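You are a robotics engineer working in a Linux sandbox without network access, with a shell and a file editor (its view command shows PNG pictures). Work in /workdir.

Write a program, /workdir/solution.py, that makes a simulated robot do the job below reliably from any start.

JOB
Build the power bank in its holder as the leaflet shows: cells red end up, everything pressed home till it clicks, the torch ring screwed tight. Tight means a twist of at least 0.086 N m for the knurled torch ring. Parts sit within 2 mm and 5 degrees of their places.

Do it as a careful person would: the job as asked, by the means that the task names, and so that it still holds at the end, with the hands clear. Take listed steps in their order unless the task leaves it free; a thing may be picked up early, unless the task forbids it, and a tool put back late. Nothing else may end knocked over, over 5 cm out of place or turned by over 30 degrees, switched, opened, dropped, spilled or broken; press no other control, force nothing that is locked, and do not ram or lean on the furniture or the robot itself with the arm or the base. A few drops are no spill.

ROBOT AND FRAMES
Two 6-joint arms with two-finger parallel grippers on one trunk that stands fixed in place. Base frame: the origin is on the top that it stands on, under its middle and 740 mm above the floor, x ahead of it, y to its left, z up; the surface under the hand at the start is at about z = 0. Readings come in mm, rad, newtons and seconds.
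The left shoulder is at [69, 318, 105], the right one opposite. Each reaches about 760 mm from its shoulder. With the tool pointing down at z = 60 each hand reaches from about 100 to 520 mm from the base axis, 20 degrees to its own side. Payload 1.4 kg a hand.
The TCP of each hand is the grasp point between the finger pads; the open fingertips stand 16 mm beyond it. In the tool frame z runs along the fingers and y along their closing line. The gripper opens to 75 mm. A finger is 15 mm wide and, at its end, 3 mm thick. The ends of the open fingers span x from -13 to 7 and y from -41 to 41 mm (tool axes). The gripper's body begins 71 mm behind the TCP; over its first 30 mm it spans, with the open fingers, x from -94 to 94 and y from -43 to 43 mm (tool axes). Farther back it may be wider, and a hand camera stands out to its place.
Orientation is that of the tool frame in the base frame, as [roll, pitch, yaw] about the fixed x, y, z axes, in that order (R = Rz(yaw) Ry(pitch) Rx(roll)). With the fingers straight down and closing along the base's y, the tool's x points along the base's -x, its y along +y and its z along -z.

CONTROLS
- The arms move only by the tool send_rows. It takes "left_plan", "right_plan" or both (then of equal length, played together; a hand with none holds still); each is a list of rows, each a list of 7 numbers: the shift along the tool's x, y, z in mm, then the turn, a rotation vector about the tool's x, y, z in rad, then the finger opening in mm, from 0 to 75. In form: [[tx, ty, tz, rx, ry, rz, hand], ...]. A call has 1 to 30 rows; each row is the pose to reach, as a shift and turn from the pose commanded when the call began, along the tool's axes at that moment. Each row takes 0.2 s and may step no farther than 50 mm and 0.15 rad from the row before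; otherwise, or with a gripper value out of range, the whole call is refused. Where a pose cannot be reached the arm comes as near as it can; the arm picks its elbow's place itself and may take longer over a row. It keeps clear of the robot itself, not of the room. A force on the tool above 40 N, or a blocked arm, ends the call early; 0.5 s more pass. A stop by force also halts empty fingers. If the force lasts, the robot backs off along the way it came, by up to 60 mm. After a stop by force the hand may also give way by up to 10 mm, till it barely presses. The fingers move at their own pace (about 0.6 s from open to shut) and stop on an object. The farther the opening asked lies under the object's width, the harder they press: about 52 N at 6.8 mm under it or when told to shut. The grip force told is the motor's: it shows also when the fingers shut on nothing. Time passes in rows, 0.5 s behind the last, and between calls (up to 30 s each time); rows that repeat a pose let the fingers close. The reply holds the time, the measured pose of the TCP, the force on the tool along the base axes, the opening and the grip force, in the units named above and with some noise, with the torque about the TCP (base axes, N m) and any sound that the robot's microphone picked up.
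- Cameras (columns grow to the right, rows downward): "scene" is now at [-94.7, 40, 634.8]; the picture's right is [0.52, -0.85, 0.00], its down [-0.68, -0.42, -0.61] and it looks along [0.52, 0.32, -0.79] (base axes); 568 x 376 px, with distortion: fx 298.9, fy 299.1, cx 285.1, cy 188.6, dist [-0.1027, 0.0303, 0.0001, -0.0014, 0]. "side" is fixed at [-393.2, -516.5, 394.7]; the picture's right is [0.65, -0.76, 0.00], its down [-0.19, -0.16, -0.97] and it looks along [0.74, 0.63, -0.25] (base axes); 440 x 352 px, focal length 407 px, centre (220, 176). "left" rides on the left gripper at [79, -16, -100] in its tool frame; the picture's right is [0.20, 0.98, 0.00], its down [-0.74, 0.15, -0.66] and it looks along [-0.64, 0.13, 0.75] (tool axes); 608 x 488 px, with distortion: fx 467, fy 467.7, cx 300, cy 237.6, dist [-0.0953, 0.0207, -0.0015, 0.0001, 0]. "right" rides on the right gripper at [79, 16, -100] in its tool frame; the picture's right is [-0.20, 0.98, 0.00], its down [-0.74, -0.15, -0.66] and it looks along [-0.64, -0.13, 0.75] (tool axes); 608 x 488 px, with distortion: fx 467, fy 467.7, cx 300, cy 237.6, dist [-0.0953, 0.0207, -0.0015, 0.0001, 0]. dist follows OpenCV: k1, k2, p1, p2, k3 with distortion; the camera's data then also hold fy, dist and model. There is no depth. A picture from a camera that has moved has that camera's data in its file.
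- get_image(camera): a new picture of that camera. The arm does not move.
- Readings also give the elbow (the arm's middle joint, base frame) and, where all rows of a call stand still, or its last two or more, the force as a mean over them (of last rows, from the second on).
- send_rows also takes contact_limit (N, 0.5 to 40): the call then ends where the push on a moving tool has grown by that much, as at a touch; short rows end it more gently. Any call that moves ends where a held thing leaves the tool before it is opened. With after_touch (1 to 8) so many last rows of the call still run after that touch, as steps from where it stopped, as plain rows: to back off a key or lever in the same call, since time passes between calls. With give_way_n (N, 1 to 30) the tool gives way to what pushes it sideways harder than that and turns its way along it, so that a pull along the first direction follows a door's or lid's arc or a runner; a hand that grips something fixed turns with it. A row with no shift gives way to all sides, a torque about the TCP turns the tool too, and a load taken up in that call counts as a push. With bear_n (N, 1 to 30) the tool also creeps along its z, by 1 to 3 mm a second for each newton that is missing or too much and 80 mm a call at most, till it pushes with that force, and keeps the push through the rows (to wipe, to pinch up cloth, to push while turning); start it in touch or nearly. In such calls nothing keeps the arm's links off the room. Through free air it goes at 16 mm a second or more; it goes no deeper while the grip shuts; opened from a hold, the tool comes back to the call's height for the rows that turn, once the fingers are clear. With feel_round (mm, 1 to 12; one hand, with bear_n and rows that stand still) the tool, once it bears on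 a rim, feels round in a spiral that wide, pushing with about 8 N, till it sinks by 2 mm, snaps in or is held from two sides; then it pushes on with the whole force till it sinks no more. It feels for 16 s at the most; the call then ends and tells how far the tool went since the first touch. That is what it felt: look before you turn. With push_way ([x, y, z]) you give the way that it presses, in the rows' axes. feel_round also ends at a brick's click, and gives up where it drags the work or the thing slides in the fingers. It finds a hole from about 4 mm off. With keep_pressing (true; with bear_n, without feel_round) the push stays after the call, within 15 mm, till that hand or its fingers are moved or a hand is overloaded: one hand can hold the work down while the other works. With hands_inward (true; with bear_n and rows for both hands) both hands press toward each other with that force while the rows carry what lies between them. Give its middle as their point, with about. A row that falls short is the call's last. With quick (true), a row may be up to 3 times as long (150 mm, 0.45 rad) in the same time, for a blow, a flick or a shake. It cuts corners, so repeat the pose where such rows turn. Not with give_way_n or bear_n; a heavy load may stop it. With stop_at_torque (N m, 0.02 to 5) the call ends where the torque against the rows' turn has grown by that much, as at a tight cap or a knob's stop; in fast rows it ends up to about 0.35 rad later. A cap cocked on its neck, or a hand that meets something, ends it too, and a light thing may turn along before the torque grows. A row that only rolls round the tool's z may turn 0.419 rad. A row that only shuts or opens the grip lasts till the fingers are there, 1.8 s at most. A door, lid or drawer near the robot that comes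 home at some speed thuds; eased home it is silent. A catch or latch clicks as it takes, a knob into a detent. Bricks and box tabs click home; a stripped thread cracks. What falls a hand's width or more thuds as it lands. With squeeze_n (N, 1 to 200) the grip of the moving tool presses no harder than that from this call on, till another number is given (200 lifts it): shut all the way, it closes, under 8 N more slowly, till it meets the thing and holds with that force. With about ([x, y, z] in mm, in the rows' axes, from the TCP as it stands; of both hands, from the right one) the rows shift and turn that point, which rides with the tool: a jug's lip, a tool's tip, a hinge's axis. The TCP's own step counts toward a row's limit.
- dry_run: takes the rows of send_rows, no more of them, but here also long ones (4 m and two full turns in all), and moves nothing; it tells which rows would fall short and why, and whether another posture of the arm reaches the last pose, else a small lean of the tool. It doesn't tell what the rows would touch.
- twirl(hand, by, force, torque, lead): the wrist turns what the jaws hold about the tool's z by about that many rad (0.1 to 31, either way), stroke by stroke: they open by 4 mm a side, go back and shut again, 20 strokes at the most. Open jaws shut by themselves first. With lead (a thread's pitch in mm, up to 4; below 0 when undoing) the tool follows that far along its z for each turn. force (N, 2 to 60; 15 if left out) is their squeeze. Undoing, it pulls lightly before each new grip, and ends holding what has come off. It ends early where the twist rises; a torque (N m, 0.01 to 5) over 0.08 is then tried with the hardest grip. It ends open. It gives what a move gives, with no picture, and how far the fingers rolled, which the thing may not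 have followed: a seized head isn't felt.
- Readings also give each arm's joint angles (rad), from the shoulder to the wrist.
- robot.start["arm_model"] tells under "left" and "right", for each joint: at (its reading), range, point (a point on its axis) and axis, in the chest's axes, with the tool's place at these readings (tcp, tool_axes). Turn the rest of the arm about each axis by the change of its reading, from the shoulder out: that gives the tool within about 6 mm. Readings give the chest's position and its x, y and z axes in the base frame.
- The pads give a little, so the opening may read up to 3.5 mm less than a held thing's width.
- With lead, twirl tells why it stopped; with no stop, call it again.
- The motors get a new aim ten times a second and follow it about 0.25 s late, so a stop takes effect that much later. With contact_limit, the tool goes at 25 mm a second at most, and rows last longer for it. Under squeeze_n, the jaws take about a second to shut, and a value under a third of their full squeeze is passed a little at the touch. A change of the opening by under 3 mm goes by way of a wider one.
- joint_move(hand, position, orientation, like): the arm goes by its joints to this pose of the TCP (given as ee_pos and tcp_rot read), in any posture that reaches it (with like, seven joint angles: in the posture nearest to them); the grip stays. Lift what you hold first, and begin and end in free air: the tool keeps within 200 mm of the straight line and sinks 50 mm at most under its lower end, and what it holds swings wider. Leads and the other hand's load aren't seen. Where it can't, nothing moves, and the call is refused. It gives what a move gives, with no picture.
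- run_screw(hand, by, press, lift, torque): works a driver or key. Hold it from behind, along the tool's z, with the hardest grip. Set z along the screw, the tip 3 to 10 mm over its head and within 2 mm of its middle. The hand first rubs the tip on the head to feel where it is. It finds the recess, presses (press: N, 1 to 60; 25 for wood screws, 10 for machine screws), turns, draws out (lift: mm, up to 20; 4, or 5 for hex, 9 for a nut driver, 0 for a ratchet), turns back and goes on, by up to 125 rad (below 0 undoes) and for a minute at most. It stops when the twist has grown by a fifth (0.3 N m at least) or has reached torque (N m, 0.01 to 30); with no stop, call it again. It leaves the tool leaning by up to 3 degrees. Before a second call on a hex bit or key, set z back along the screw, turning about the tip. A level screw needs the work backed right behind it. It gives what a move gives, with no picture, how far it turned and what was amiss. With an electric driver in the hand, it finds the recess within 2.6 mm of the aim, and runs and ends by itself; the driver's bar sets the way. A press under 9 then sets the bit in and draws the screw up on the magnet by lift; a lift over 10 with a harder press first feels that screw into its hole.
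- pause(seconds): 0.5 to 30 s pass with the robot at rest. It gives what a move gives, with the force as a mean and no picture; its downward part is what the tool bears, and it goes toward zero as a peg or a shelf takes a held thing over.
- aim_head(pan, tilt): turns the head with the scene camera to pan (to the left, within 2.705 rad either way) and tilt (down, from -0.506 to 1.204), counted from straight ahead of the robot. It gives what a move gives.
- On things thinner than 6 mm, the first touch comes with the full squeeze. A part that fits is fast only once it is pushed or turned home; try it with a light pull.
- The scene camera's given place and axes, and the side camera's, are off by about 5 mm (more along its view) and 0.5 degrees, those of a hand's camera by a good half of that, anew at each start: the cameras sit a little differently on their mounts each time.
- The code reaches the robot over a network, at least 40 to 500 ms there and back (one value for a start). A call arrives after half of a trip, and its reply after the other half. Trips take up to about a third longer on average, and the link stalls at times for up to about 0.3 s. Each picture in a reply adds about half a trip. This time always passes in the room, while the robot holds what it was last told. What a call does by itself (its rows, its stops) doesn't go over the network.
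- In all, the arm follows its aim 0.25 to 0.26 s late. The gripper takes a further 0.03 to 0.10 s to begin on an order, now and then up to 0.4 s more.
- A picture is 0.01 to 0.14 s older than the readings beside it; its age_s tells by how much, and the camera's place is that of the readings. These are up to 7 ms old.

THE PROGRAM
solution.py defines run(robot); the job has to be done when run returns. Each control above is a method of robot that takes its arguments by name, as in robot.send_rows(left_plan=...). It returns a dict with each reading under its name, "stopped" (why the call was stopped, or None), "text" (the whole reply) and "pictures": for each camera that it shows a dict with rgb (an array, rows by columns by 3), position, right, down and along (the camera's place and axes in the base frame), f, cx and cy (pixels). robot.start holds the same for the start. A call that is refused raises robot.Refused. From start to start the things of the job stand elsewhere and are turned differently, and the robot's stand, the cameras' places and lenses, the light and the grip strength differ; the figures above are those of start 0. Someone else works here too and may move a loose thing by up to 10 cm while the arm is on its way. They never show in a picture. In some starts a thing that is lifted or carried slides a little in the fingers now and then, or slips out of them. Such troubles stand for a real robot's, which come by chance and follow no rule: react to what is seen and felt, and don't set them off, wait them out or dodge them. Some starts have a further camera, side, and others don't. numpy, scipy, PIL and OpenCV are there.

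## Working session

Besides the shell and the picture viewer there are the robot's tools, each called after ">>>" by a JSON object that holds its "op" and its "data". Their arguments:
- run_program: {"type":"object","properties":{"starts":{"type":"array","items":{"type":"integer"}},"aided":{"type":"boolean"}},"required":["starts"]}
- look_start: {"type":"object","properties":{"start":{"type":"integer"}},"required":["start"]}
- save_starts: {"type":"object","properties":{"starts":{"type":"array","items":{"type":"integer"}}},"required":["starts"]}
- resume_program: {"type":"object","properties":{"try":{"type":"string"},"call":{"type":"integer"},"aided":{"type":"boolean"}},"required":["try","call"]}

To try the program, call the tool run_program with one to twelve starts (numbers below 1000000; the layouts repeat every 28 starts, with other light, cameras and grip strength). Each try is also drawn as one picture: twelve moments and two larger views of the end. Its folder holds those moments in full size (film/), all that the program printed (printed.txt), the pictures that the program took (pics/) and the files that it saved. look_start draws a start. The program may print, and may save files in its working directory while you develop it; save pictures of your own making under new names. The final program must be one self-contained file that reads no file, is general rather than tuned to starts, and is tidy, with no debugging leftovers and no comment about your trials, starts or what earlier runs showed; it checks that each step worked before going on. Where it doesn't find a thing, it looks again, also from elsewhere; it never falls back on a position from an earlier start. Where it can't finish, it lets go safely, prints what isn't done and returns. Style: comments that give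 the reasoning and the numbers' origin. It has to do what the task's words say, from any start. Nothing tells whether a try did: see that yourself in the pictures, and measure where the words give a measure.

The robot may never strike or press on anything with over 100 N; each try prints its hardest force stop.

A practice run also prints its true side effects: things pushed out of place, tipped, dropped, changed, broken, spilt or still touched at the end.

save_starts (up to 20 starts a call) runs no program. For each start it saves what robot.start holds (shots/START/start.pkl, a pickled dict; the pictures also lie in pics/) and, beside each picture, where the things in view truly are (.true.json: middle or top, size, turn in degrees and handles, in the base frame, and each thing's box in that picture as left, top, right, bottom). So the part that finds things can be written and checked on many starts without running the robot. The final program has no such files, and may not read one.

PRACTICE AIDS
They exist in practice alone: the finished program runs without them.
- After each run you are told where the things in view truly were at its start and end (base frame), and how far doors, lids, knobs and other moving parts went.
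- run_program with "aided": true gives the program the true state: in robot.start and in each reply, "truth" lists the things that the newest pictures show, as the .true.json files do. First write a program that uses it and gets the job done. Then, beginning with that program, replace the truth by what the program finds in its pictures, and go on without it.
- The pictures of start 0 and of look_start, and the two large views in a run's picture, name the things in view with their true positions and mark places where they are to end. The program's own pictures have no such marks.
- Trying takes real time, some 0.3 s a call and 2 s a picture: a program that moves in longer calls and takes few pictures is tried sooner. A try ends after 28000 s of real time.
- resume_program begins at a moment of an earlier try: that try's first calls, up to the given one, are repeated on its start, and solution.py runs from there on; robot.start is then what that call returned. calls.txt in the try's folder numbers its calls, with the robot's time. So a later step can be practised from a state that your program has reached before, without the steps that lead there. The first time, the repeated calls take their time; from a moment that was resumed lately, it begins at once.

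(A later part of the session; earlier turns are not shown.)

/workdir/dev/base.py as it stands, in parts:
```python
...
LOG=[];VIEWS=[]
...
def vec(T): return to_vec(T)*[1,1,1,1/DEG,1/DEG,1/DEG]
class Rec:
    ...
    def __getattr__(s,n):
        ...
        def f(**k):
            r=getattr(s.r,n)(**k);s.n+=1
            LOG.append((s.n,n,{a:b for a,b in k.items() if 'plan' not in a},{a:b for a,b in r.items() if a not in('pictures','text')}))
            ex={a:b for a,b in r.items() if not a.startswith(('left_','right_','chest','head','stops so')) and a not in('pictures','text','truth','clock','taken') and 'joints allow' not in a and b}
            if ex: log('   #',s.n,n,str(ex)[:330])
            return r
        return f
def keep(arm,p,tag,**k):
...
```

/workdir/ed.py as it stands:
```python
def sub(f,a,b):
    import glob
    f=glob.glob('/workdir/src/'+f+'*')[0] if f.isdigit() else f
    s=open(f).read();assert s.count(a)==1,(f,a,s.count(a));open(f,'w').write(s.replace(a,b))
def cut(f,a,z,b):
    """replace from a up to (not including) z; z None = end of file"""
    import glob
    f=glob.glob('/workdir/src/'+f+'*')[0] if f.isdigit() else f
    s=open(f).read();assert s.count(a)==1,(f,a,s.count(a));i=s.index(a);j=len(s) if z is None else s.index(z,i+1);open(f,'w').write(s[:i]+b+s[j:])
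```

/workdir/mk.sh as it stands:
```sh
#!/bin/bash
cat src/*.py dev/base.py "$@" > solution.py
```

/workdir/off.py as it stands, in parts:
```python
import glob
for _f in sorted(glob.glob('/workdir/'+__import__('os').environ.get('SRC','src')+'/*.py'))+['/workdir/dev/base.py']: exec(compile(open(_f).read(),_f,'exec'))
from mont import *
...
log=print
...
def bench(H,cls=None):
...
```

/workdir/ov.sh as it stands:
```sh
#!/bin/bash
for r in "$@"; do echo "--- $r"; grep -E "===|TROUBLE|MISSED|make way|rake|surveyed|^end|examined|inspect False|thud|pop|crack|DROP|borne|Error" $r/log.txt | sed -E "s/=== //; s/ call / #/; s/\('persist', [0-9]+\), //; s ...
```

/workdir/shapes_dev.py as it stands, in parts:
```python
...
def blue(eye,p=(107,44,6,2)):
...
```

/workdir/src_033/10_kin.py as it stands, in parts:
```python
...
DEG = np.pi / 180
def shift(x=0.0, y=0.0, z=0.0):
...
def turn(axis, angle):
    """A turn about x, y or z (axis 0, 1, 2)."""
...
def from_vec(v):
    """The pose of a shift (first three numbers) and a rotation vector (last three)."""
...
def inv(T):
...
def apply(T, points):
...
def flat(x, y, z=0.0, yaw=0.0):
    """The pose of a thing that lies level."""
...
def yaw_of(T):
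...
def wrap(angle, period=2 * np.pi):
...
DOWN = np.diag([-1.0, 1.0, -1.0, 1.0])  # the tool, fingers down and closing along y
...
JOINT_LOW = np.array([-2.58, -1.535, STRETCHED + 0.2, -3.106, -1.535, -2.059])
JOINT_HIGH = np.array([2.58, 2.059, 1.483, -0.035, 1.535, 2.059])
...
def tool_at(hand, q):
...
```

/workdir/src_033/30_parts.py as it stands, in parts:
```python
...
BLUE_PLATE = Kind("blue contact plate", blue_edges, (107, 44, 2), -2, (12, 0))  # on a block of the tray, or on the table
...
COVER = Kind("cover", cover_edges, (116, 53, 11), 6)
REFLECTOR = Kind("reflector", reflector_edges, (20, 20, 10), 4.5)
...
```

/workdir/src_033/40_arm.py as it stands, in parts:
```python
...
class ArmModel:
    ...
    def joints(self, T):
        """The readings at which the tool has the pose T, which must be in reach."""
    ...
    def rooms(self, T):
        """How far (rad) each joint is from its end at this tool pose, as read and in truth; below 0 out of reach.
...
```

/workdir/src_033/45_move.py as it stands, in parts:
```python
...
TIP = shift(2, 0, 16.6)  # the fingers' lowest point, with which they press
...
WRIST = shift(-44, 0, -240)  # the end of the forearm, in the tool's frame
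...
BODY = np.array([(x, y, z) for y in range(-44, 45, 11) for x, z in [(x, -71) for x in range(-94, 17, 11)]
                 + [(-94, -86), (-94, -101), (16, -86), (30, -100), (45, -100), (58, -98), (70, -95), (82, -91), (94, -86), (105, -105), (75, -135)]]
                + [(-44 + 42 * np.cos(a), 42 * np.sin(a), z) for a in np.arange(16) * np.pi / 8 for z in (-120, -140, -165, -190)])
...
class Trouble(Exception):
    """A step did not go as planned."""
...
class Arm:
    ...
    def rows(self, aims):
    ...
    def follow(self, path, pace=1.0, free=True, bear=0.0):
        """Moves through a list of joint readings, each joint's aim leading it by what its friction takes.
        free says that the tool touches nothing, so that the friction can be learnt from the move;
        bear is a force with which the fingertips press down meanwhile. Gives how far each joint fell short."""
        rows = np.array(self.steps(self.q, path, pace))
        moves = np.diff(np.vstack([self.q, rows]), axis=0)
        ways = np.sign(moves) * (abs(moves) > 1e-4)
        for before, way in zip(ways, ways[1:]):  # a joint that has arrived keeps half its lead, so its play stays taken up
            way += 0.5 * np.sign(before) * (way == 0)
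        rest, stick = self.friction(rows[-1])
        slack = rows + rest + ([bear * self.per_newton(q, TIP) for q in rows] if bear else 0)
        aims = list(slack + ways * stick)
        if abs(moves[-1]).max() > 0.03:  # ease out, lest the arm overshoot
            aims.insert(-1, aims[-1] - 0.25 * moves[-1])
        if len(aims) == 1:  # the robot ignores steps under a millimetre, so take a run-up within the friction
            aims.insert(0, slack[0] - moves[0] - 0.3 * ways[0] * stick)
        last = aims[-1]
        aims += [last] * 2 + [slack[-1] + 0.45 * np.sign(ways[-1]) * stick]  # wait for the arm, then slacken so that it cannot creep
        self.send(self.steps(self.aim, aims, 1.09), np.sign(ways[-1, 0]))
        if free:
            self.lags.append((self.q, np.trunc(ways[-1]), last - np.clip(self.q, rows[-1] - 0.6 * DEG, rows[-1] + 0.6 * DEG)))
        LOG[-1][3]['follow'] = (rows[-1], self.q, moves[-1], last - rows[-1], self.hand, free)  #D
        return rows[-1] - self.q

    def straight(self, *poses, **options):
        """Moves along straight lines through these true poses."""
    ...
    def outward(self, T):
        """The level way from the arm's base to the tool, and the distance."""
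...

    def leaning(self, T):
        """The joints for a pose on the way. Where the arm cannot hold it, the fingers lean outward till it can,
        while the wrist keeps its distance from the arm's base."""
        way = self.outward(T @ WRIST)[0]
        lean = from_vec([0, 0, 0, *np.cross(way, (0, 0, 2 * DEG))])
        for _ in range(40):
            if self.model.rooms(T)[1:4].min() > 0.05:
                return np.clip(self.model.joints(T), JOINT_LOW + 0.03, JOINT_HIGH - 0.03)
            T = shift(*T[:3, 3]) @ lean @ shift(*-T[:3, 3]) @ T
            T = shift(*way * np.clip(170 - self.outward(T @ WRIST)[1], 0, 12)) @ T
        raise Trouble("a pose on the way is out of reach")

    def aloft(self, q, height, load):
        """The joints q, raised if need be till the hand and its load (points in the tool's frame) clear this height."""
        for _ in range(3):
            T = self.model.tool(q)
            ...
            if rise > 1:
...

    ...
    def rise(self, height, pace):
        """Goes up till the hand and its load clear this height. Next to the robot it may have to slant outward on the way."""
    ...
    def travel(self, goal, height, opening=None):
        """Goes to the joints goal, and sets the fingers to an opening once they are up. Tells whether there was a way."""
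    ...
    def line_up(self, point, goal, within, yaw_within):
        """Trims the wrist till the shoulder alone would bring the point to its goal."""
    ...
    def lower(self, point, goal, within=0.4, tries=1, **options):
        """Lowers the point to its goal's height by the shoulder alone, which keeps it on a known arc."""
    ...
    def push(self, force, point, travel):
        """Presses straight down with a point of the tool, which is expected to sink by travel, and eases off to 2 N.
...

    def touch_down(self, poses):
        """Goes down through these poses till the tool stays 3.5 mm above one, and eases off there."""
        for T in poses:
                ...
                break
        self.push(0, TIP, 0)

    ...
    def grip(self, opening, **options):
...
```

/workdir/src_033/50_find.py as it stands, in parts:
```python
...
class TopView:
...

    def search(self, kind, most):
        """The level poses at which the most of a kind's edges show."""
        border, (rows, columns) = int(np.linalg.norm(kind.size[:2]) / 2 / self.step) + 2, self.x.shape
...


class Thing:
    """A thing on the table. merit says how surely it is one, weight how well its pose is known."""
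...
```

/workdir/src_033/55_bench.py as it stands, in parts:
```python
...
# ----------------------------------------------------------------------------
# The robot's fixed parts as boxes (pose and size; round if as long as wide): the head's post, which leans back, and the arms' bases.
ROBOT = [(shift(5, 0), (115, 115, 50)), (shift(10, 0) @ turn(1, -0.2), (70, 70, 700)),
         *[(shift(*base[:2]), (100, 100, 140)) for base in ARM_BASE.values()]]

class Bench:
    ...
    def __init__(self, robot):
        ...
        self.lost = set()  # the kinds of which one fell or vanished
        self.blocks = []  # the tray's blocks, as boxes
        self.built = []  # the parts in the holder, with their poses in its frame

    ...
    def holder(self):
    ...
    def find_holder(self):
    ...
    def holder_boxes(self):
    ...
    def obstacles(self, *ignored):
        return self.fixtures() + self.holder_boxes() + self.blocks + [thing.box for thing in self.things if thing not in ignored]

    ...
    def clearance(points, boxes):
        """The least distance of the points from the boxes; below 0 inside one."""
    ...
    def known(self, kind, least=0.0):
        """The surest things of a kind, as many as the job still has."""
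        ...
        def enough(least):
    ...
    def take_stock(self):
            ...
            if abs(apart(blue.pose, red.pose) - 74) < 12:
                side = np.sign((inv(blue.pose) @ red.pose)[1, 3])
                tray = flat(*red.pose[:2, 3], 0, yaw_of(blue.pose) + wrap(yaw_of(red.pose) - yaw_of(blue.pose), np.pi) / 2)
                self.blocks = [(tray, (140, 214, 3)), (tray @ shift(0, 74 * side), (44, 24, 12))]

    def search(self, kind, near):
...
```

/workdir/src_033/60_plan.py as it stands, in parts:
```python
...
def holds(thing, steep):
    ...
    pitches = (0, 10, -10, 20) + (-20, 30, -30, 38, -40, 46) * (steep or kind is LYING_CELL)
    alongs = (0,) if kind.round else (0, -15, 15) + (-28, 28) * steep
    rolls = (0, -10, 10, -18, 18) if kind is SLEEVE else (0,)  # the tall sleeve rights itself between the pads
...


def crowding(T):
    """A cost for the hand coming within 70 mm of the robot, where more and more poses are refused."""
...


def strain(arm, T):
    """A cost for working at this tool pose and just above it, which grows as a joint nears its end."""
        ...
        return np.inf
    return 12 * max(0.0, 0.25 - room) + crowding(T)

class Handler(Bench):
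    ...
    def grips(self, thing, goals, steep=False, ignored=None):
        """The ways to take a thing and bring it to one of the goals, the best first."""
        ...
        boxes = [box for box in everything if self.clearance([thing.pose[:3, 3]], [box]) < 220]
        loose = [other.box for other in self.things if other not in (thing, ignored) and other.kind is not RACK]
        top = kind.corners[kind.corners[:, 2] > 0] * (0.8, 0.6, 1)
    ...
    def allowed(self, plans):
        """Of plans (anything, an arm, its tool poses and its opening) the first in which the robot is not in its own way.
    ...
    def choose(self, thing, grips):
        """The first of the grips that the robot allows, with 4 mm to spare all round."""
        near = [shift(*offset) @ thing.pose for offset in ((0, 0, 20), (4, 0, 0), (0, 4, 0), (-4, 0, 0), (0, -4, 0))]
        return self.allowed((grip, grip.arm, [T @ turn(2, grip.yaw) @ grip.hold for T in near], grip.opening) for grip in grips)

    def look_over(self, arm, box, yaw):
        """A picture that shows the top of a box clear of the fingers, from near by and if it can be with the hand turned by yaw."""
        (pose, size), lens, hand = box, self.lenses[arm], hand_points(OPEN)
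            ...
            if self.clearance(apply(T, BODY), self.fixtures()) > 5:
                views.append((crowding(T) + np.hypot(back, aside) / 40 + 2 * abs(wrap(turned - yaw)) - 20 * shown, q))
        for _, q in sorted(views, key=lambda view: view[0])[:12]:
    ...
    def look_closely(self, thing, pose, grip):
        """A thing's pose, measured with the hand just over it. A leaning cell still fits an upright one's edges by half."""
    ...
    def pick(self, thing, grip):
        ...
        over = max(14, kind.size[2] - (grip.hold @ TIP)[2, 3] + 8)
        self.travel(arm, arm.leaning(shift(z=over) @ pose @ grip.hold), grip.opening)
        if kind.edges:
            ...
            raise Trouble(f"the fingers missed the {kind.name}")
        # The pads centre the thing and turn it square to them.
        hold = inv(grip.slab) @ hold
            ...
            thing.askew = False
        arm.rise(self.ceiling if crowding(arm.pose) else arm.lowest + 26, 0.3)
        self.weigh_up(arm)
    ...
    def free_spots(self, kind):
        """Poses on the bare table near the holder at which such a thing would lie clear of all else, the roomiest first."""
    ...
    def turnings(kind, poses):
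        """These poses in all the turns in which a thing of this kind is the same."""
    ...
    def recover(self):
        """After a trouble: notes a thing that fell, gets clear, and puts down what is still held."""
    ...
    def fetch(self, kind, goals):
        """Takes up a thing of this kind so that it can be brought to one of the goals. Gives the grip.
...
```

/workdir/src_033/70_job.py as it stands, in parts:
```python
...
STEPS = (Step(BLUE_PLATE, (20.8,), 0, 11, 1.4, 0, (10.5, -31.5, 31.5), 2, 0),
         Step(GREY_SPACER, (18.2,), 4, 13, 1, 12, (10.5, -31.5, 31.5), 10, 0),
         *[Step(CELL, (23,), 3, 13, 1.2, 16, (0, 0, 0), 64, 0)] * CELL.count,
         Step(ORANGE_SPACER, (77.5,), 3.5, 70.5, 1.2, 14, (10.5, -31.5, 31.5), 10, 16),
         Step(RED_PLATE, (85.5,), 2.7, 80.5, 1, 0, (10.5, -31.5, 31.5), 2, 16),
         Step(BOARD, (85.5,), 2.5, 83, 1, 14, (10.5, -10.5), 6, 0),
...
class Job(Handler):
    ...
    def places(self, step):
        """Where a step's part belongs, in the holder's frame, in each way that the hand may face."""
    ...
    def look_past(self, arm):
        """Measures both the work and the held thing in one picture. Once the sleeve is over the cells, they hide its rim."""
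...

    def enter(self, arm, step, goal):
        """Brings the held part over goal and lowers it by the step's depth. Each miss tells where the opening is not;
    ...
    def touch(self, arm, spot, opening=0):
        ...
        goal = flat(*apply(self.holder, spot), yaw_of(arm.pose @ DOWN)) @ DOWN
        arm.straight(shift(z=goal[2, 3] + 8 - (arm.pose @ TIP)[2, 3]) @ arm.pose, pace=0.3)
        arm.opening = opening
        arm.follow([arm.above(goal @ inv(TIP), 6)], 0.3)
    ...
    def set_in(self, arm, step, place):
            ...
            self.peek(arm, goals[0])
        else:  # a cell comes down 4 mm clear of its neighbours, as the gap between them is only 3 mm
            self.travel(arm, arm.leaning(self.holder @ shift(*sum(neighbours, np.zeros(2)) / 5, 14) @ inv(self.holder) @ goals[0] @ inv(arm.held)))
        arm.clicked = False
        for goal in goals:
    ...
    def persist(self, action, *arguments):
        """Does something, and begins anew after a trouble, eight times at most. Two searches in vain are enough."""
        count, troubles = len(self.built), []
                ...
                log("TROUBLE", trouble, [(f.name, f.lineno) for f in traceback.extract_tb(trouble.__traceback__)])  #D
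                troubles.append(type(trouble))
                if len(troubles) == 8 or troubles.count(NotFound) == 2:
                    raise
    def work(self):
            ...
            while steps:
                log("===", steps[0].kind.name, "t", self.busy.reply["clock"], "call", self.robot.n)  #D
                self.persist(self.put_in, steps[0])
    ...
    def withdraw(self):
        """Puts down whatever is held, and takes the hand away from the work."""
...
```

```bash
cd /workdir; awk '/=== orange/,/=== red/' runs/033_start38/log.txt | grep -v dry_run | cut -c1-120 | grep -E "measure cell|fix|TROUBLE|drag" | awk '/measure cell/{gsub(/[][]/,"");printf "(%s %s,%s) ",$3,$4,$5;next}{print ""; printf "%s",$0}' | head -8; echo;  awk '/=== cover/,/=== refl/' runs/033_start38/log.txt | grep -v -E "dry_run|lined|MISSED" | cut -c1-120 | tail -n +9 | head -38
```

```text
 fix 0.85 123 [ 0.08 -0.45 -0.46 -0.1  -0.08  0.05] sd [0.1  0.04 0.18](0.62 0.,-1.01) (0.72 0.08,-0.69) (0.88 0.08,-0.95) (1.0 0.13,-0.77) (1.0 0.06,-0.93) (0.62 0.35,0.37) (0.69 0.1,-0.52) (0.88 0.15,-0.51) (0.97 0.12,-0.72) (1.0 0.08,-0.54) 
TROUBLE dropped [('persist', 2182), ('put_in', 2266), ('put_in', 2079), ('fetch', 2263)]
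 fix 0.88 97 [ 0.1   0.23 -0.15  0.12  0.26 -0.01] sd [0.13 0.05 0.2 ](1.0 -0.46,-0.11) (1.0 -0.3,0.17) (1.0 -0.34,-0.16) (0.88 -0.24,0.08) (0.69 -0.1,-0.09) (1.0 -0.38,1.22) (1.0 -0.37,0.38) (0.97 -0.32,0.32) (0.81 -0.25,0.02) (0.66 -0.19,0.19) 
TROUBLE a pose is out of reach [('persist', 2182), ('put_in', 2266), ('put_in', 2077), ('right_cells', 2112), ('touch', 
 fix 0.86 70 [ 0.23  0.81 -0.48  0.1   0.03  0.21] sd [0.25 0.04 0.22](1.0 0.33,-0.24) (1.0 0.45,0.06) (1.0 0.31,-0.26) (0.88 0.31,0.01) (0.66 0.29,-0.18) (1.0 0.39,1.14) (1.0 0.32,0.32) (0.97 0.28,0.28) (0.88 0.22,-0.03) (0.66 0.23,0.2) 
  drag [ 1.14 -0.38 -0.  ] [ 1.14 -0.38 -0.  ]
  drag [ 1.14 -0.38 -0.  ] [-1.11  0.89  0.  ]

TROUBLE dropped [('persist', 2182), ('put_in', 2266), ('put_in', 2079), ('fetch', 2263)]
 inspect True [204.97 424.25  -0.77   0.19   0.61   0.4 ] moved [-0.45  0.57 -0.77] things 5
 grip 6.9 left [  1.48   0.     6.78   0.   -10.     0.  ] 69.0 q [ 38.32 -12.77  48.87 -43.35  -6.72 -35.3 ]
 close 0.96 112 [ 0.18 -1.   -0.3  -0.01  0.15 -0.11]
 at [ 0.51 -0.3   0.29  0.06  0.07 -0.12]
 held 0.93 96 [-0.49 -0.04 -0.13 -0.01 -0.07  0.25] 51.9
 held 0.93 96 [-0.02 -0.02  0.09 -0.1   0.06 -0.02] 51.9
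 fix 0.89 48 [ 0.66  1.06 -1.33  0.47  0.51  0.5 ] sd [0.21 0.31 0.32]
 held 0.94 96 [-0.49 -0.2   0.46 -0.2   0.27  0.11] 51.9
 fix 0.0 0 [0. 0. 0. 0. 0. 0.] sd [0.74 0.88 0.52]
 entered [ 0.13  0.14  1.06 -0.27  0.32  0.11] False
 held 0.9 92 [-0.23 -0.11  0.26 -0.07  0.01  0.12] 51.9
 fix 0.0 0 [0. 0. 0. 0. 0. 0.] sd [0.74 0.88 0.52]
 entered [-0.27 -0.18  0.97  0.07  0.1   0.02] False
 held 0.91 93 [ 0.81  0.3  -0.75  0.21 -0.45 -0.33] 51.9
 fix 0.0 0 [0. 0. 0. 0. 0. 0.] sd [0.74 0.88 0.52]
 entered [ 0.4   0.    0.22  0.39 -0.22 -0.09] False
 held 0.96 98 [-0.08 -0.01  0.07  0.04 -0.07 -0.06] 51.9
 fix 0.0 0 [0. 0. 0. 0. 0. 0.] sd [0.74 0.88 0.52]
 entered [-1.17  0.7   0.49  0.38 -0.13  0.1 ] False
 held 0.95 97 [ 0.01  0.   -0.01 -0.07 -0.06 -0.  ] 51.9
 fix 0.0 0 [0. 0. 0. 0. 0. 0.] sd [0.74 0.88 0.52]
 entered [ 1.39 -0.42  0.66 -0.22 -0.28  0.08] False
 held 0.96 98 [ 0.02  0.01 -0.02  0.02 -0.09 -0.02] 51.9
 fix 0.0 0 [0. 0. 0. 0. 0. 0.] sd [0.74 0.88 0.52]
 entered [-1.17 -0.26  0.16  0.4  -0.15  0.08] False
 held 0.9 91 [-0.32 -0.16  0.34 -0.18  0.12  0.09] 51.9
 fix 0.0 0 [0. 0. 0. 0. 0. 0.] sd [0.74 0.88 0.52]
 entered [ 1.04  0.86  0.96  0.03 -0.03  0.02] False
 held 0.95 96 [ 0.37  0.16 -0.34  0.15 -0.3  -0.12] 51.9
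 fix 0.0 0 [0. 0. 0. 0. 0. 0.] sd [0.74 0.88 0.52]
 entered [ 0.08 -1.48 -2.48  0.79 -0.13  0.16] False
   # 760 send_rows {'heard': 'snap'}
 pushed 16 [ 0.09 -2.47  0.95  0.39 -0.23  0.09] True
 fix 0.58 50 [ 0.38 -0.56 -0.19 -0.25 -0.03  0.03] sd [0.13 0.07 0.4 ]
 measure cover 0.89 [ 0.25 -1.16 -0.09  0.2   0.26  0.45] []
=== reflector t 1263.8 call 764
```

```bash
cd /workdir; cat > e3.py <<'EOF'
from ed import *
# A
sub('45','''        if free:
            self.lags''','''        off = (tool_at(self.hand, self.q) - tool_at(self.hand, rows[-1]))[:3, 3]
        if free and self.lowest < 125 and np.linalg.norm([*off[:2], max(off[2], 0)]) > 11:  # in free air it ends within 8 mm
            raise Trouble("something is in the hand's way")
        if free:
            self.lags''')
# B
cut('45','    def leaning(self, T):','    def aloft','''    def leaning(self, T, pivot=None):
        """The joints for a pose on the way. Where the arm cannot hold it, the fingers lean outward till it can:
        about a pivot that rides on the tool, or else so that the wrist keeps its distance from the arm's base."""
        way = self.outward(T @ WRIST)[0]
        lean = from_vec([0, 0, 0, *np.cross(way, (0, 0, 2 * DEG))])
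        for _ in range(40):
            if self.model.rooms(T)[1:4].min() > 0.05:
                return np.clip(self.model.joints(T), JOINT_LOW + 0.03, JOINT_HIGH - 0.03)
            centre = shift(*(T if pivot is None else T @ pivot)[:3, 3])
            T = centre @ lean @ inv(centre) @ T
            if pivot is None:
                T = shift(*way * np.clip(170 - self.outward(T @ WRIST)[1], 0, 12)) @ T
        raise Trouble("a pose on the way is out of reach")

''')
cut('70','''        else:  # a cell comes down''','''        arm.clicked = False''','''        elif neighbours:  # a cell comes down 4 mm farther from its neighbours, as the gap between them is only 3 mm
            self.sink_beside(arm, self.holder @ shift(*sum(neighbours) / 5) @ inv(self.holder) @ goals[0])
        else:
            self.travel(arm, arm.leaning(shift(z=14) @ goals[0] @ inv(arm.held)))
''')
sub('70','''    def enter(self''','''    def sink_beside(self, arm, goal):
        """Stops the held cell 11 mm above the others to see how it hangs, and brings its foot straight down toward goal."""
        self.travel(arm, arm.leaning(shift(z=66) @ goal @ inv(arm.held), arm.held))
        self.look_past(arm)
        arm.follow([arm.leaning(inv(arm.local) @ shift(z=z) @ goal @ inv(arm.held), arm.held) for z in (63, 62, 61, 55, 45, 30, 14)], 0.4)

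    def enter(self''')
# C
sub('55','''(shift(*base[:2]), (100, 100, 140))''','''(shift(*base[:2]), (90, 90, 85))''')
sub('55',"and the arms' bases.","and the arms' pedestals.")
cut('60','def crowding(T)','def strain','''def crowding(arm, T):
    """A cost for the hand coming near the head's post or its own arm's base, where more and more poses are refused.
    How near the base dry_run lets it come depends on the hand's yaw: nearest when the camera passes beside the base."""
    way, reach = arm.outward(T)
    ahead = turn(2, -np.arctan2(way[1], way[0])) @ T @ DOWN
    yaw = yaw_of(ahead) / DEG * (1 if arm.hand == "left" else -1)
    nearest = np.interp(yaw, (-105, -75, -45, -15, 0, 15, 32, 60, 105), (164, 140, 136, 160, 160, 132, 105, 120, 148))
    nearest = min(nearest - 110 * min(ahead[0, 2], 0.4) * np.cos(yaw * DEG) ** 2, max(205 - T[2, 3], 100))
    return max(0.0, nearest + 25 - reach) ** 2 / 200 + max(0.0, 70 - Bench.clearance(apply(T, BODY), ROBOT[:2])) ** 2 / 400


''')
sub('60','0.25 - room) + crowding(T)','0.25 - room) + crowding(arm, T)')
sub('60','views.append((crowding(T)','views.append((crowding(arm, T)')
sub('60','if crowding(arm.pose) else','if crowding(arm, arm.pose) else')
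cut('60','''        near = [shift(*offset) @ thing.pose''','''
    def look_over''','''        def poses(grip):
            inward = -5 * grip.arm.outward(thing.pose)[0]
            offsets = [(0, 0, 20), (4, 0, 0), (0, 4, 0), (-4, 0, 0), (0, -4, 0)] + [inward + (0, 0, z) for z in (12, 26, 40)]
            return [shift(*offset) @ thing.pose @ turn(2, grip.yaw) @ grip.hold for offset in offsets]

        return self.allowed((grip, grip.arm, poses(grip), grip.opening) for grip in grips)
''')
# D
cut('60','''        self.travel(arm, arm.leaning(shift(z=over) @ pose''','''        # The pads centre''','''        thing.missed.append(pose @ grip.hold)
        self.travel(arm, arm.leaning(shift(z=over) @ pose @ grip.hold), grip.opening)
        if kind.edges:
            pose = self.look_closely(thing, pose, grip)
        thing.pose, thing.weight, goal = pose, 0.0, pose @ grip.hold
        arm.follow([arm.leaning(shift(z=z) @ goal) for z in np.arange(over - 3, 15, -20)] + [arm.joints(goal)], 0.22)
        for _ in range(4):
            arm.line_up(TIP, goal @ TIP, 1.5, 2 * DEG)
            if kind.size[2] < 10:  # a joint may still break loose, and a thin thing leaves no height to spare
                arm.grip(arm.opening)
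            if abs((arm.pose - goal)[2, 3]) < 0.9:
                break
            arm.lower(TIP, goal @ TIP)
        if kind.tip < 0 and pose[2, 3] < 7:
            arm.touch_down([shift(z=z) @ arm.pose for z in (-5, -8)], 2)
        hold = inv(pose) @ arm.pose
        log(" at", vec(inv(grip.hold) @ hold))  #D
        arm.grip(0, squeeze_n=200)
        if not -4.5 < arm.width - grip.width < 1.5:
            if arm.width > 1:  # shut fingers may stand on the thing, and would drag it as they open
                arm.grip(grip.opening)
            raise Trouble(f"the fingers missed the {kind.name}")
        thing.missed.pop()
''')
sub('45','''    def touch_down(self, poses):
        """Goes down through these poses till the tool stays 3.5 mm above one, and eases off there."""''','''    def touch_down(self, poses, force=0):
        """Goes down through these poses till the tool stays 3.5 mm above one, and eases off to this force there."""''')
sub('45','self.push(0, TIP, 0)','self.push(force, TIP, 0)')
# E
sub('70','''        arm.straight(shift(z=goal[2, 3] + 8 - (arm.pose @ TIP)[2, 3]) @ arm.pose, pace=0.3)
''','''        arm.rise(goal[2, 3] + 8, 0.3)
''')
# F
sub('55','''        self.blocks = []  # the tray's blocks, as boxes''','''        self.tray = []  # its floor and its blocks, as boxes''')
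sub('55','self.holder_boxes() + self.blocks +','self.holder_boxes() + self.tray +')
cut('55','''                side = np.sign((inv(blue''','''
    def search''','''                tray = flat(*red.pose[:2, 3], 0, yaw_of(blue.pose) + wrap(yaw_of(red.pose) - yaw_of(blue.pose), np.pi) / 2)
                self.tray = [(tray, (140, 214, 3))] + [(tray @ shift(0, y), (44, 24, 12)) for y in (-74, 0, 74)]
''')
sub('60','''        loose = [other.box''','''        if kind.tip < 0 and self.tray:  # the fingertips may touch the tray's floor to get a thin plate
            boxes = [box for box in boxes if box is not self.tray[0]]
        loose = [other.box''')
sub('60','(0, -15, 15) + (-28, 28) * steep','(0, -15, 15) + ((-38, 38) if kind.tip < 0 else (-28, 28)) * steep')
# G
sub('70','''eight times at most. Two searches in vain are enough."""''','''till the same one has come five times.
        Two searches in vain are enough."""''')
sub('70','''                troubles.append(type(trouble))
                if len(troubles) == 8 or troubles.count(NotFound) == 2:''','''                troubles.append(str(trouble))
                if troubles.count(str(trouble)) == (2 if isinstance(trouble, NotFound) else 5) or len(troubles) == 10:''')
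EOF
python3 e3.py; head -c 1500 dump.txt; cat > t49.py <<'EOF'
from t16 import *
for r,az in ((110,-63),(81,13),(94,25),(125,39),(118,-34)):
    b=bench(flat(315,330,0,90*DEG),Job);del b.arms[1];b.busy=b.arms[0];b.built=[Thing(COVER,shift(z=88))]
    th=Thing(REFLECTOR,flat(60+r*np.cos(az*DEG),300+r*np.sin(az*DEG)));b.seen=[th]
    goals=[b.holder@p@shift(z=8) for p in b.places(STEPS[-2])]
    for steep in (False,True): print(r,az,[f"{g.cost:.0f} p{np.arctan2(g.hold[0,2],-g.hold[2,2])/DEG:.0f} y{wrap(g.yaw-az*DEG)/DEG:.0f}" for g in b.grips(th,b.turnings(REFLECTOR,b.free_spots(REFLECTOR)[:5]) if steep else goals,steep)[:9]])
EOF
python3 t49.py
```

```text
== 0 [189.6, 630.4, 112.2] [3.128, 0.002, -3.135] [398.7, -294.7, 120.8] [3.129, -0.019, 3.136] [0.55, 0.918] [-94.7  40.  634.8] (376, 568, 3) 298.9 (488, 608, 3) 467.0 True [0.2, 0.0, 104.9]
    blue contact plate (378.0, 539.0, 13.0) [107.0, 44.0, 2.0] -83.0 0 [12.0, 14.0] {}
    grey cell spacer (184.0, 348.0, 5.0) [107.0, 44.0, 10.0] -113.0 0 [0.0, 10.0] {}
    orange cell spacer (156.0, 134.0, 8.0) [107.0, 44.0, 15.0] 58.0 0 [0.0, 15.0] {}
    power bank board (198.0, 473.0, 7.0) [98.0, 36.0, 14.0] 143.0 0 [0.0, 15.0] {}
    red contact plate (451.0, 546.0, 13.0) [100.0, 38.0, 2.0] -87.0 0 [12.0, 14.0] {}
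    torch reflector (549.0, 168.0, 5.0) [20.0, 20.0, 10.0] 77.0 0 [0.0, 10.0] {}
    cells 10 [(160, -40, 33, 0), (261, 56, 37, 0), (261, 96, 37, 0), (261, 136, 37, 0), (266, 230, 33, 0), (362, 174, 37, 0), (373, 136, 37, 0), (385, 97, 37, 0), (396, 59, 37, 0), (404, 355, 33, 0)]
== 1 [398.6, 294.8, 116.7] [-3.131, -0.007, -3.137] [397.5, -294.6, 121.7] [3.131, -0.025, 3.141] [-0.134, 0.963] [-86.8  -9.9 631.4] (376, 568, 3) 255.2 (488, 608, 3) 467.0 True [-0.1, -0.0, 105.0]
    blue contact plate (361.0, 130.0, 13.0) [107.0, 44.0, 2.0] -88.0 0 [12.0, 14.0] {}
    grey cell spacer (158.0, 170.0, 5.0) [107.0, 44.0, 10.0] -150.0 0 [0.0, 10.0] {}
    orange cell spacer (419.0, -235.0, 8.0) [107.0, 44.0, 15.0] -94.0 0 [0.0, 15.0] {}
    power bank board (192.0, 29.0, 7.0) [98.0, 36.0, 14.0] -39.0 0 [0.0, 15.0] {}
    red contact plate (435.0, 130.0, 13.0) [100.0, 38.0, 2.0110 -63 ['3 p-10 y33', '3 p0 y33', '5 p-10 y48', '5 p0 y48', '5 p-10 y18', '8 p0 y63', '8 p-10 y63', '9 p10 y48', '9 p10 y63']
110 -63 ['2 p-10 y33', '3 p-20 y33', '4 p-20 y18', '4 p-10 y48', '5 p0 y33', '5 p-20 y48', '5 p-30 y33', '5 p-10 y18', '5 p-30 y18']
81 13 ['9 p-10 y32', '13 p0 y32', '15 p-10 y47', '16 p0 y32', '18 p-10 y17', '19 p0 y47', '22 p0 y47', '25 p-10 y62', '26 p10 y32']
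81 13 ['7 p-20 y32', '7 p-30 y32', '8 p-40 y32', '9 p-10 y32', '10 p-30 y17', '11 p-20 y17', '12 p-40 y47', '13 p-30 y47', '14 p-20 y47']
94 25 ['6 p-10 y35', '8 p0 y35', '10 p-10 y20', '11 p-10 y50', '12 p0 y50', '15 p0 y50', '16 p-10 y65', '16 p0 y20', '17 p0 y65']
94 25 ['5 p-20 y35', '5 p-30 y35', '5 p-10 y35', '6 p-20 y20', '6 p-30 y20', '7 p-40 y35', '8 p-40 y20', '9 p-10 y20', '10 p-40 y50']
125 39 ['2 p0 y36', '2 p-10 y36', '2 p-10 y21', '2 p0 y51', '3 p-10 y51', '4 p0 y21', '4 p10 y51', '4 p0 y66', '5 p-10 y66']
125 39 ['2 p-10 y36', '2 p-10 y21', '2 p-10 y51', '3 p0 y36', '3 p-20 y21', '3 p-20 y36', '3 p-20 y51', '4 p0 y51', '4 p-20 y6']
118 -34 ['2 p0 y34', '2 p-10 y34', '3 p-10 y49', '3 p-10 y19', '4 p0 y49', '5 p10 y49', '6 p0 y64', '6 p-10 y64', '7 p0 y19']
118 -34 ['2 p-10 y34', '3 p-10 y49', '3 p-20 y19', '3 p-10 y19', '3 p0 y34', '4 p-20 y49', '4 p-20 y34', '5 p0 y49', '5 p-30 y19']
```

```bash
cd /workdir; python3 - <<'EOF'
from ed import *
sub('/workdir/dev/base.py',"            return r\n","            if r.get('clock',0)>CAP: raise RuntimeError('time cap')\n            return r\n")
sub('/workdir/dev/base.py',"LOG=[];","CAP=2300;LOG=[];")
sub('70','self.busy.reply["clock"]','max(a.reply["clock"] for a in self.arms)')
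EOF
cat > dev/near.py <<'EOF'
CAP=650
def main(robot):
    j=Job(robot);j.find_holder();j.take_stock();pickle.dump((j.holder, [(t.kind.name, t.pose) for t in j.things]), open('things.pkl', 'wb'))
    G=lambda s:[j.holder@p for p in j.turnings(s.kind,[shift(z=s.entries[0])])]
    def attempt(name,f,*a):
        log('===',name,'t',max(a.reply['clock'] for a in j.arms),'call',robot.n)
        try: j.persist(f,*a)
        except (Trouble,robot.Refused): log('TROUBLE: GAVE UP');j.recover()
    def cycle(s): j.fetch(s.kind,G(s));j.recover()
    def drop(s):
        arm=j.fetch(s.kind,G(s)).arm;T=arm.pose@arm.held;way=T[:3,1]*np.sign(T[:3,1]@(blue-T[:3,3]))
        arm.follow([arm.leaning(shift(*22*way)@shift(z=-10)@arm.pose)],0.3);log('DROP');arm.grip(arm.girth+6);arm.grip(0);j.recover()
    blue=j.known(BLUE_PLATE)[0].pose[:3,3]
    attempt('refl',cycle,STEPS[-2]);attempt('blue down',cycle,STEPS[0]);attempt('blue in',j.put_in,STEPS[0])
    attempt('red drop',drop,STEPS[-6]);attempt('red',cycle,STEPS[-6]);attempt('red flat',cycle,STEPS[-6]);j.withdraw()
EOF
./mk.sh dev/near.py
```

```text
(no output)
```

>>> {"op": "run_program", "data": {"starts": [13,15,38], "aided": true}}

```text
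start 13: the program ran to its end; ended at 657 s after 1093 calls; force stops 0; side effects: none; picture: runs/036_start13/film.png
truly, at the start (base frame, mm): blue contact plate middle [317.0, 662.0, 13.0], turned -98.0 degrees; red contact plate middle [390.0, 649.0, 13.0], turned -102.0 degrees; torch reflector middle [139.0, 318.0, 5.0], turned -35.0 degrees; grey cell spacer middle [171.0, 622.0, 5.0], turned -135.0 degrees; lithium cell middle [278.0, 345.0, 33.0], turned -162.0 degrees; lithium cell middle [232.0, 225.0, 37.0], turned -48.0 degrees; lithium cell middle [228.0, 185.0, 37.0], turned -1.0 degrees; lithium cell middle [224.0, 145.0, 37.0], turned 46.0 degrees; lithium cell middle [421.0, 82.0, 33.0], turned 54.0 degrees; lithium cell middle [395.0, 490.0, 33.0], turned 36.0 degrees; lithium cell middle [412.0, 338.0, 33.0], turned 97.0 degrees; lithium cell middle [315.0, 213.0, 37.0], turned 107.0 degrees; lithium cell middle [321.0, 173.0, 37.0], turned 154.0 degrees; lithium cell middle [327.0, 133.0, 37.0], turned -159.0 degrees; orange cell spacer middle [416.0, 185.0, 8.0], turned 124.0 degrees; power bank board middle [166.0, 401.0, 7.0], turned -33.0 degrees
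truly, at the end (base frame, mm): blue contact plate middle [317.0, 662.0, 13.0], turned -98.0 degrees; red contact plate middle [390.0, 649.0, 13.0], turned -102.0 degrees; torch reflector middle [139.0, 318.0, 5.0], turned -35.0 degrees; grey cell spacer middle [171.0, 622.0, 5.0], turned -135.0 degrees; lithium cell middle [278.0, 345.0, 33.0], turned -162.0 degrees; lithium cell middle [232.0, 225.0, 37.0], turned -48.0 degrees; lithium cell middle [228.0, 185.0, 37.0], turned -1.0 degrees; lithium cell middle [224.0, 145.0, 37.0], turned 46.0 degrees; lithium cell middle [421.0, 82.0, 33.0], turned 54.0 degrees; lithium cell middle [395.0, 490.0, 33.0], turned 36.0 degrees; lithium cell middle [412.0, 338.0, 33.0], turned 97.0 degrees; lithium cell middle [315.0, 213.0, 37.0], turned 107.0 degrees; lithium cell middle [321.0, 173.0, 37.0], turned 154.0 degrees; lithium cell middle [327.0, 133.0, 37.0], turned -159.0 degrees; orange cell spacer middle [416.0, 185.0, 8.0], turned 124.0 degrees; power bank board middle [166.0, 401.0, 7.0], turned -33.0 degrees
^^^^^^^^^^^^^^^^^^^^^^^^^^
  File "solution.py", line 819, in send
    reply = self.robot.send_rows(**plan, **options)
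  File "solution.py", line 2271, in f
    if r.get('clock',0)>CAP: raise RuntimeError('time cap')
                             ^^^^^^^^^^^^^^^^^^^^^^^^^^^^^^
RuntimeError: time cap

start 15: the program ran to its end; ended at 658 s after 430 calls; force stops 0; side effects: none; picture: runs/036_start15/film.png
truly, at the start (base frame, mm): blue contact plate middle [374.0, 591.0, 13.0], turned -80.0 degrees; red contact plate middle [447.0, 601.0, 13.0], turned -84.0 degrees; torch reflector middle [145.0, 340.0, 5.0], turned 33.0 degrees; grey cell spacer middle [182.0, 700.0, 5.0], turned -47.0 degrees; lithium cell middle [283.0, 299.0, 37.0], turned -93.0 degrees; lithium cell middle [281.0, 259.0, 37.0], turned -46.0 degrees; lithium cell middle [278.0, 219.0, 37.0], turned 1.0 degrees; lithium cell middle [276.0, 179.0, 37.0], turned 48.0 degrees; lithium cell middle [147.0, 92.0, 33.0], turned 1.0 degrees; lithium cell middle [448.0, 317.0, 33.0], turned -138.0 degrees; lithium cell middle [406.0, 293.0, 33.0], turned -106.0 degrees; lithium cell middle [353.0, 180.0, 37.0], turned 96.0 degrees; lithium cell middle [352.0, 140.0, 37.0], turned 143.0 degrees; lithium cell middle [350.0, 100.0, 37.0], turned -170.0 degrees; orange cell spacer middle [189.0, 457.0, 8.0], turned -168.0 degrees; power bank board middle [521.0, 612.0, 16.0], turned -80.0 degrees
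truly, at the end (base frame, mm): blue contact plate middle [374.0, 591.0, 13.0], turned -80.0 degrees; red contact plate middle [447.0, 601.0, 13.0], turned -84.0 degrees; torch reflector middle [215.0, 389.0, 5.0], turned -12.0 degrees; grey cell spacer middle [182.0, 700.0, 5.0], turned -47.0 degrees; lithium cell middle [283.0, 299.0, 37.0], turned -93.0 degrees; lithium cell middle [281.0, 259.0, 37.0], turned -46.0 degrees; lithium cell middle [278.0, 219.0, 37.0], turned 1.0 degrees; lithium cell middle [276.0, 179.0, 37.0], turned 48.0 degrees; lithium cell middle [147.0, 92.0, 33.0], turned 1.0 degrees; lithium cell middle [448.0, 317.0, 33.0], turned -138.0 degrees; lithium cell middle [406.0, 293.0, 33.0], turned -106.0 degrees; lithium cell middle [353.0, 180.0, 37.0], turned 96.0 degrees; lithium cell middle [352.0, 140.0, 37.0], turned 143.0 degrees; lithium cell middle [350.0, 100.0, 37.0], turned -170.0 degrees; orange cell spacer middle [189.0, 457.0, 8.0], turned -168.0 degrees; power bank board middle [521.0, 612.0, 16.0], turned -80.0 degrees
^^^^^^^^^^^^^^^^^^^^^^^^^^
  File "solution.py", line 819, in send
    reply = self.robot.send_rows(**plan, **options)
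  File "solution.py", line 2271, in f
    if r.get('clock',0)>CAP: raise RuntimeError('time cap')
                             ^^^^^^^^^^^^^^^^^^^^^^^^^^^^^^
RuntimeError: time cap

start 38: the program ran to its end; ended at 614 s after 384 calls; force stops 0; side effects: none; picture: runs/036_start38/film.png
truly, at the start (base frame, mm): blue contact plate middle [329.0, 591.0, 13.0], turned -91.0 degrees; red contact plate middle [403.0, 587.0, 13.0], turned -95.0 degrees; torch reflector middle [110.0, 202.0, 5.0], turned -51.0 degrees; grey cell spacer middle [210.0, 280.0, 5.0], turned 105.0 degrees; lithium cell middle [255.0, 146.0, 37.0], turned -88.0 degrees; lithium cell middle [256.0, 106.0, 37.0], turned -41.0 degrees; lithium cell middle [257.0, 66.0, 37.0], turned 6.0 degrees; lithium cell middle [162.0, 58.0, 33.0], turned -177.0 degrees; lithium cell middle [177.0, 99.0, 33.0], turned 98.0 degrees; lithium cell middle [307.0, 217.0, 33.0], turned -58.0 degrees; lithium cell middle [414.0, 106.0, 33.0], turned -98.0 degrees; lithium cell middle [319.0, 84.0, 37.0], turned 101.0 degrees; lithium cell middle [321.0, 44.0, 37.0], turned 148.0 degrees; lithium cell middle [323.0, 4.0, 37.0], turned -165.0 degrees; orange cell spacer middle [431.0, 10.0, 8.0], turned 41.0 degrees; power bank board middle [188.0, 563.0, 7.0], turned -101.0 degrees
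truly, at the end (base frame, mm): blue contact plate middle [315.0, 330.0, 12.0], turned 90.0 degrees; red contact plate middle [387.0, 591.0, 11.0], turned -93.0 degrees; torch reflector middle [396.0, 329.0, 5.0], turned -21.0 degrees; grey cell spacer middle [210.0, 280.0, 5.0], turned 105.0 degrees; lithium cell middle [255.0, 146.0, 37.0], turned -88.0 degrees; lithium cell middle [256.0, 106.0, 37.0], turned -41.0 degrees; lithium cell middle [257.0, 66.0, 37.0], turned 6.0 degrees; lithium cell middle [162.0, 58.0, 33.0], turned -177.0 degrees; lithium cell middle [177.0, 99.0, 33.0], turned 98.0 degrees; lithium cell middle [307.0, 217.0, 33.0], turned -58.0 degrees; lithium cell middle [414.0, 106.0, 33.0], turned -98.0 degrees; lithium cell middle [319.0, 84.0, 37.0], turned 101.0 degrees; lithium cell middle [321.0, 44.0, 37.0], turned 148.0 degrees; lithium cell middle [323.0, 4.0, 37.0], turned -165.0 degrees; orange cell spacer middle [431.0, 10.0, 8.0], turned 41.0 degrees; power bank board middle [188.0, 563.0, 7.0], turned -101.0 degrees
```

```bash
cd /workdir; sed -i 's/cut -c1-150/sed -E "s, \\[(put_in|cycle|fetch|drop|recover|screw).*, ,; s,the arm was stopped: stopped in ,,; s,; the commanded.*,," | cut -c1-110/' ov.sh; ./ov.sh runs/036*
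```

```text
--- runs/036_start13
 surveyed [1, 1, 1, 1, 1, 1, 1, 2, 11, 0, 1, 1]|refl t 164 #88| make way reflector|TROUBLE the reflector cannot be gripped where it lies | make way reflector| rake reflector [ 140.9 320.2 22.92 50.76 -138.3 15.52] [ 10.42 -59.09]|TROUBLE the arm was stopped: left hand out of reach, approached as far as the arm can | make way reflector| rake reflector [ 141.81 319.39 22.46 49.98 -138.54 15.28] [ 10.42 -59.09]|TROUBLE the arm was stopped: left hand out of reach, approached as far as the arm can | make way reflector| if r.getclock,0>CAP: raise RuntimeErrortime cap|RuntimeError: time cap|end 1093 calls 1033 s, cpu 142|
--- runs/036_start15
 surveyed [1, 1, 1, 1, 1, 1, 1, 2, 10, 0, 1, 1]|refl t 162 #99| make way reflector| inspect False [215.02 393.57 -0.77 0.02 0.35 -0.01] moved [0. 0. 0.] things 20| surveyed [1]| inspect False [216.16 394.55 -0.88 0.21 -0.55 -0. ] moved [0. 0. 0.] things 21| inspect False [152.04 700.07 16.44 5.04 1.63 -0. ] moved [0. 0. 0.] things 20| surveyed [1]| inspect False [221. 675.52 38.65 1.51 -1.45 0.26] moved [0. 0. 0.] things 20| surveyed [1]| inspect False [214.64 397.35 1.07 1.88 -2.19 0.01] moved [0. 0. 0.] things 21| inspect False [220.29 675.92 37.12 3.07 -3.77 -1.13] moved [0. 0. 0.] things 20| surveyed [1]| inspect False [213.28 398.72 2.43 1.77 -0.32 0.09] moved [0. 0. 0.] things 21| inspect False [150.53 700.24 16.17 4.11 0.79 0.2 ] moved [0. 0. 0.] things 21| inspect False [218.19 678.49 34.95 7.51 8.3 -1.87] moved [0. 0. 0.] things 20|TROUBLE the reflector could not be picked up | surveyed [1]| inspect False [215.64 398.68 7.56 5.15 2.34 -0.02] moved [0. 0. 0.] things 21| inspect False [151.18 696.85 17.78 3.16 1.6 0.01] moved [0. 0. 0.] things 20| surveyed [1]| inspect False [220.02 676.84 35.38 7.5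 4.33 0.81] moved [0. 0. 0.] things 21| surveyed [1]| inspect False [214.21 398.02 1.84 2.29 -1.01 -0.01] moved [0. 0. 0.] things 21| inspect False [150.99 696.16 18.4 3.8 1.25 -0.01] moved [0. 0. 0.] things 20| surveyed [1]| inspect False [219.41 676.37 35.71 6.25 4.27 0.38] moved [0. 0. 0.] things 20| surveyed [1]| inspect False [214.37 397.4 1.39 1.93 -1.07 -0. ] moved [0. 0. 0.] things 22| inspect False [150.74 701.76 15.94 4.08 2.08 -0.17] moved [0. 0. 0.] things 22| inspect False [220.97 677.37 36.71 5.5 -6.1 -1.6 ] moved [0. 0. 0.] things 21| surveyed [1]| inspect False [214.1 396.97 0.61 1.4 -0.9 0.01] moved [0. 0. 0.] things 22|TROUBLE the reflector could not be picked up | inspect False [151.45 694.41 19.01 3.51 1.19 -0.04] moved [0. 0. 0.] things 22| inspect False [220.96 677.39 35.92 5.54 -6.07 -1.71] moved [0. 0. 0.] things 21| surveyed [1]| inspect False [212.93 398.98 2.42 2.62 -0.35 -0.14] moved [0. 0. 0.] things 21| inspect False [219.54 677.81 36.07 7.39 4.46 0.45] moved [0. 0. 0.] things 20| surveyed [1]| inspect False [213.31 399.47 4.7 3.64 -1.82 -0.1 ] moved [0. 0. 0.] things 20| surveyed [1]| inspect False [217.55 392.67 -3.48 -0.46 -0.77 0. ] moved [0. 0. 0.] things 21| inspect False [153.21 695.15 18.99 3.32 1.33 -0.01] moved [0. 0. 0.] things 20| surveyed [1]| if r.getclock,0>CAP: raise RuntimeErrortime cap|RuntimeError: time cap|end 430 calls 785 s, cpu 213|
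--- runs/036_start38
 surveyed [1, 1, 1, 1, 1, 1, 1, 2, 10, 0, 1, 1]|refl t 112 #67|blue down t 159 #93|blue in t 197 #115|red drop t 251 #145|DROP|red t 285 #168|5xTROUBLE the fingers missed the red |TROUBLE: GAVE UP|red flat t 437 #270|5xTROUBLE the fingers missed the red |TROUBLE: GAVE UP|end 384 calls 617 s, cpu 71|
```

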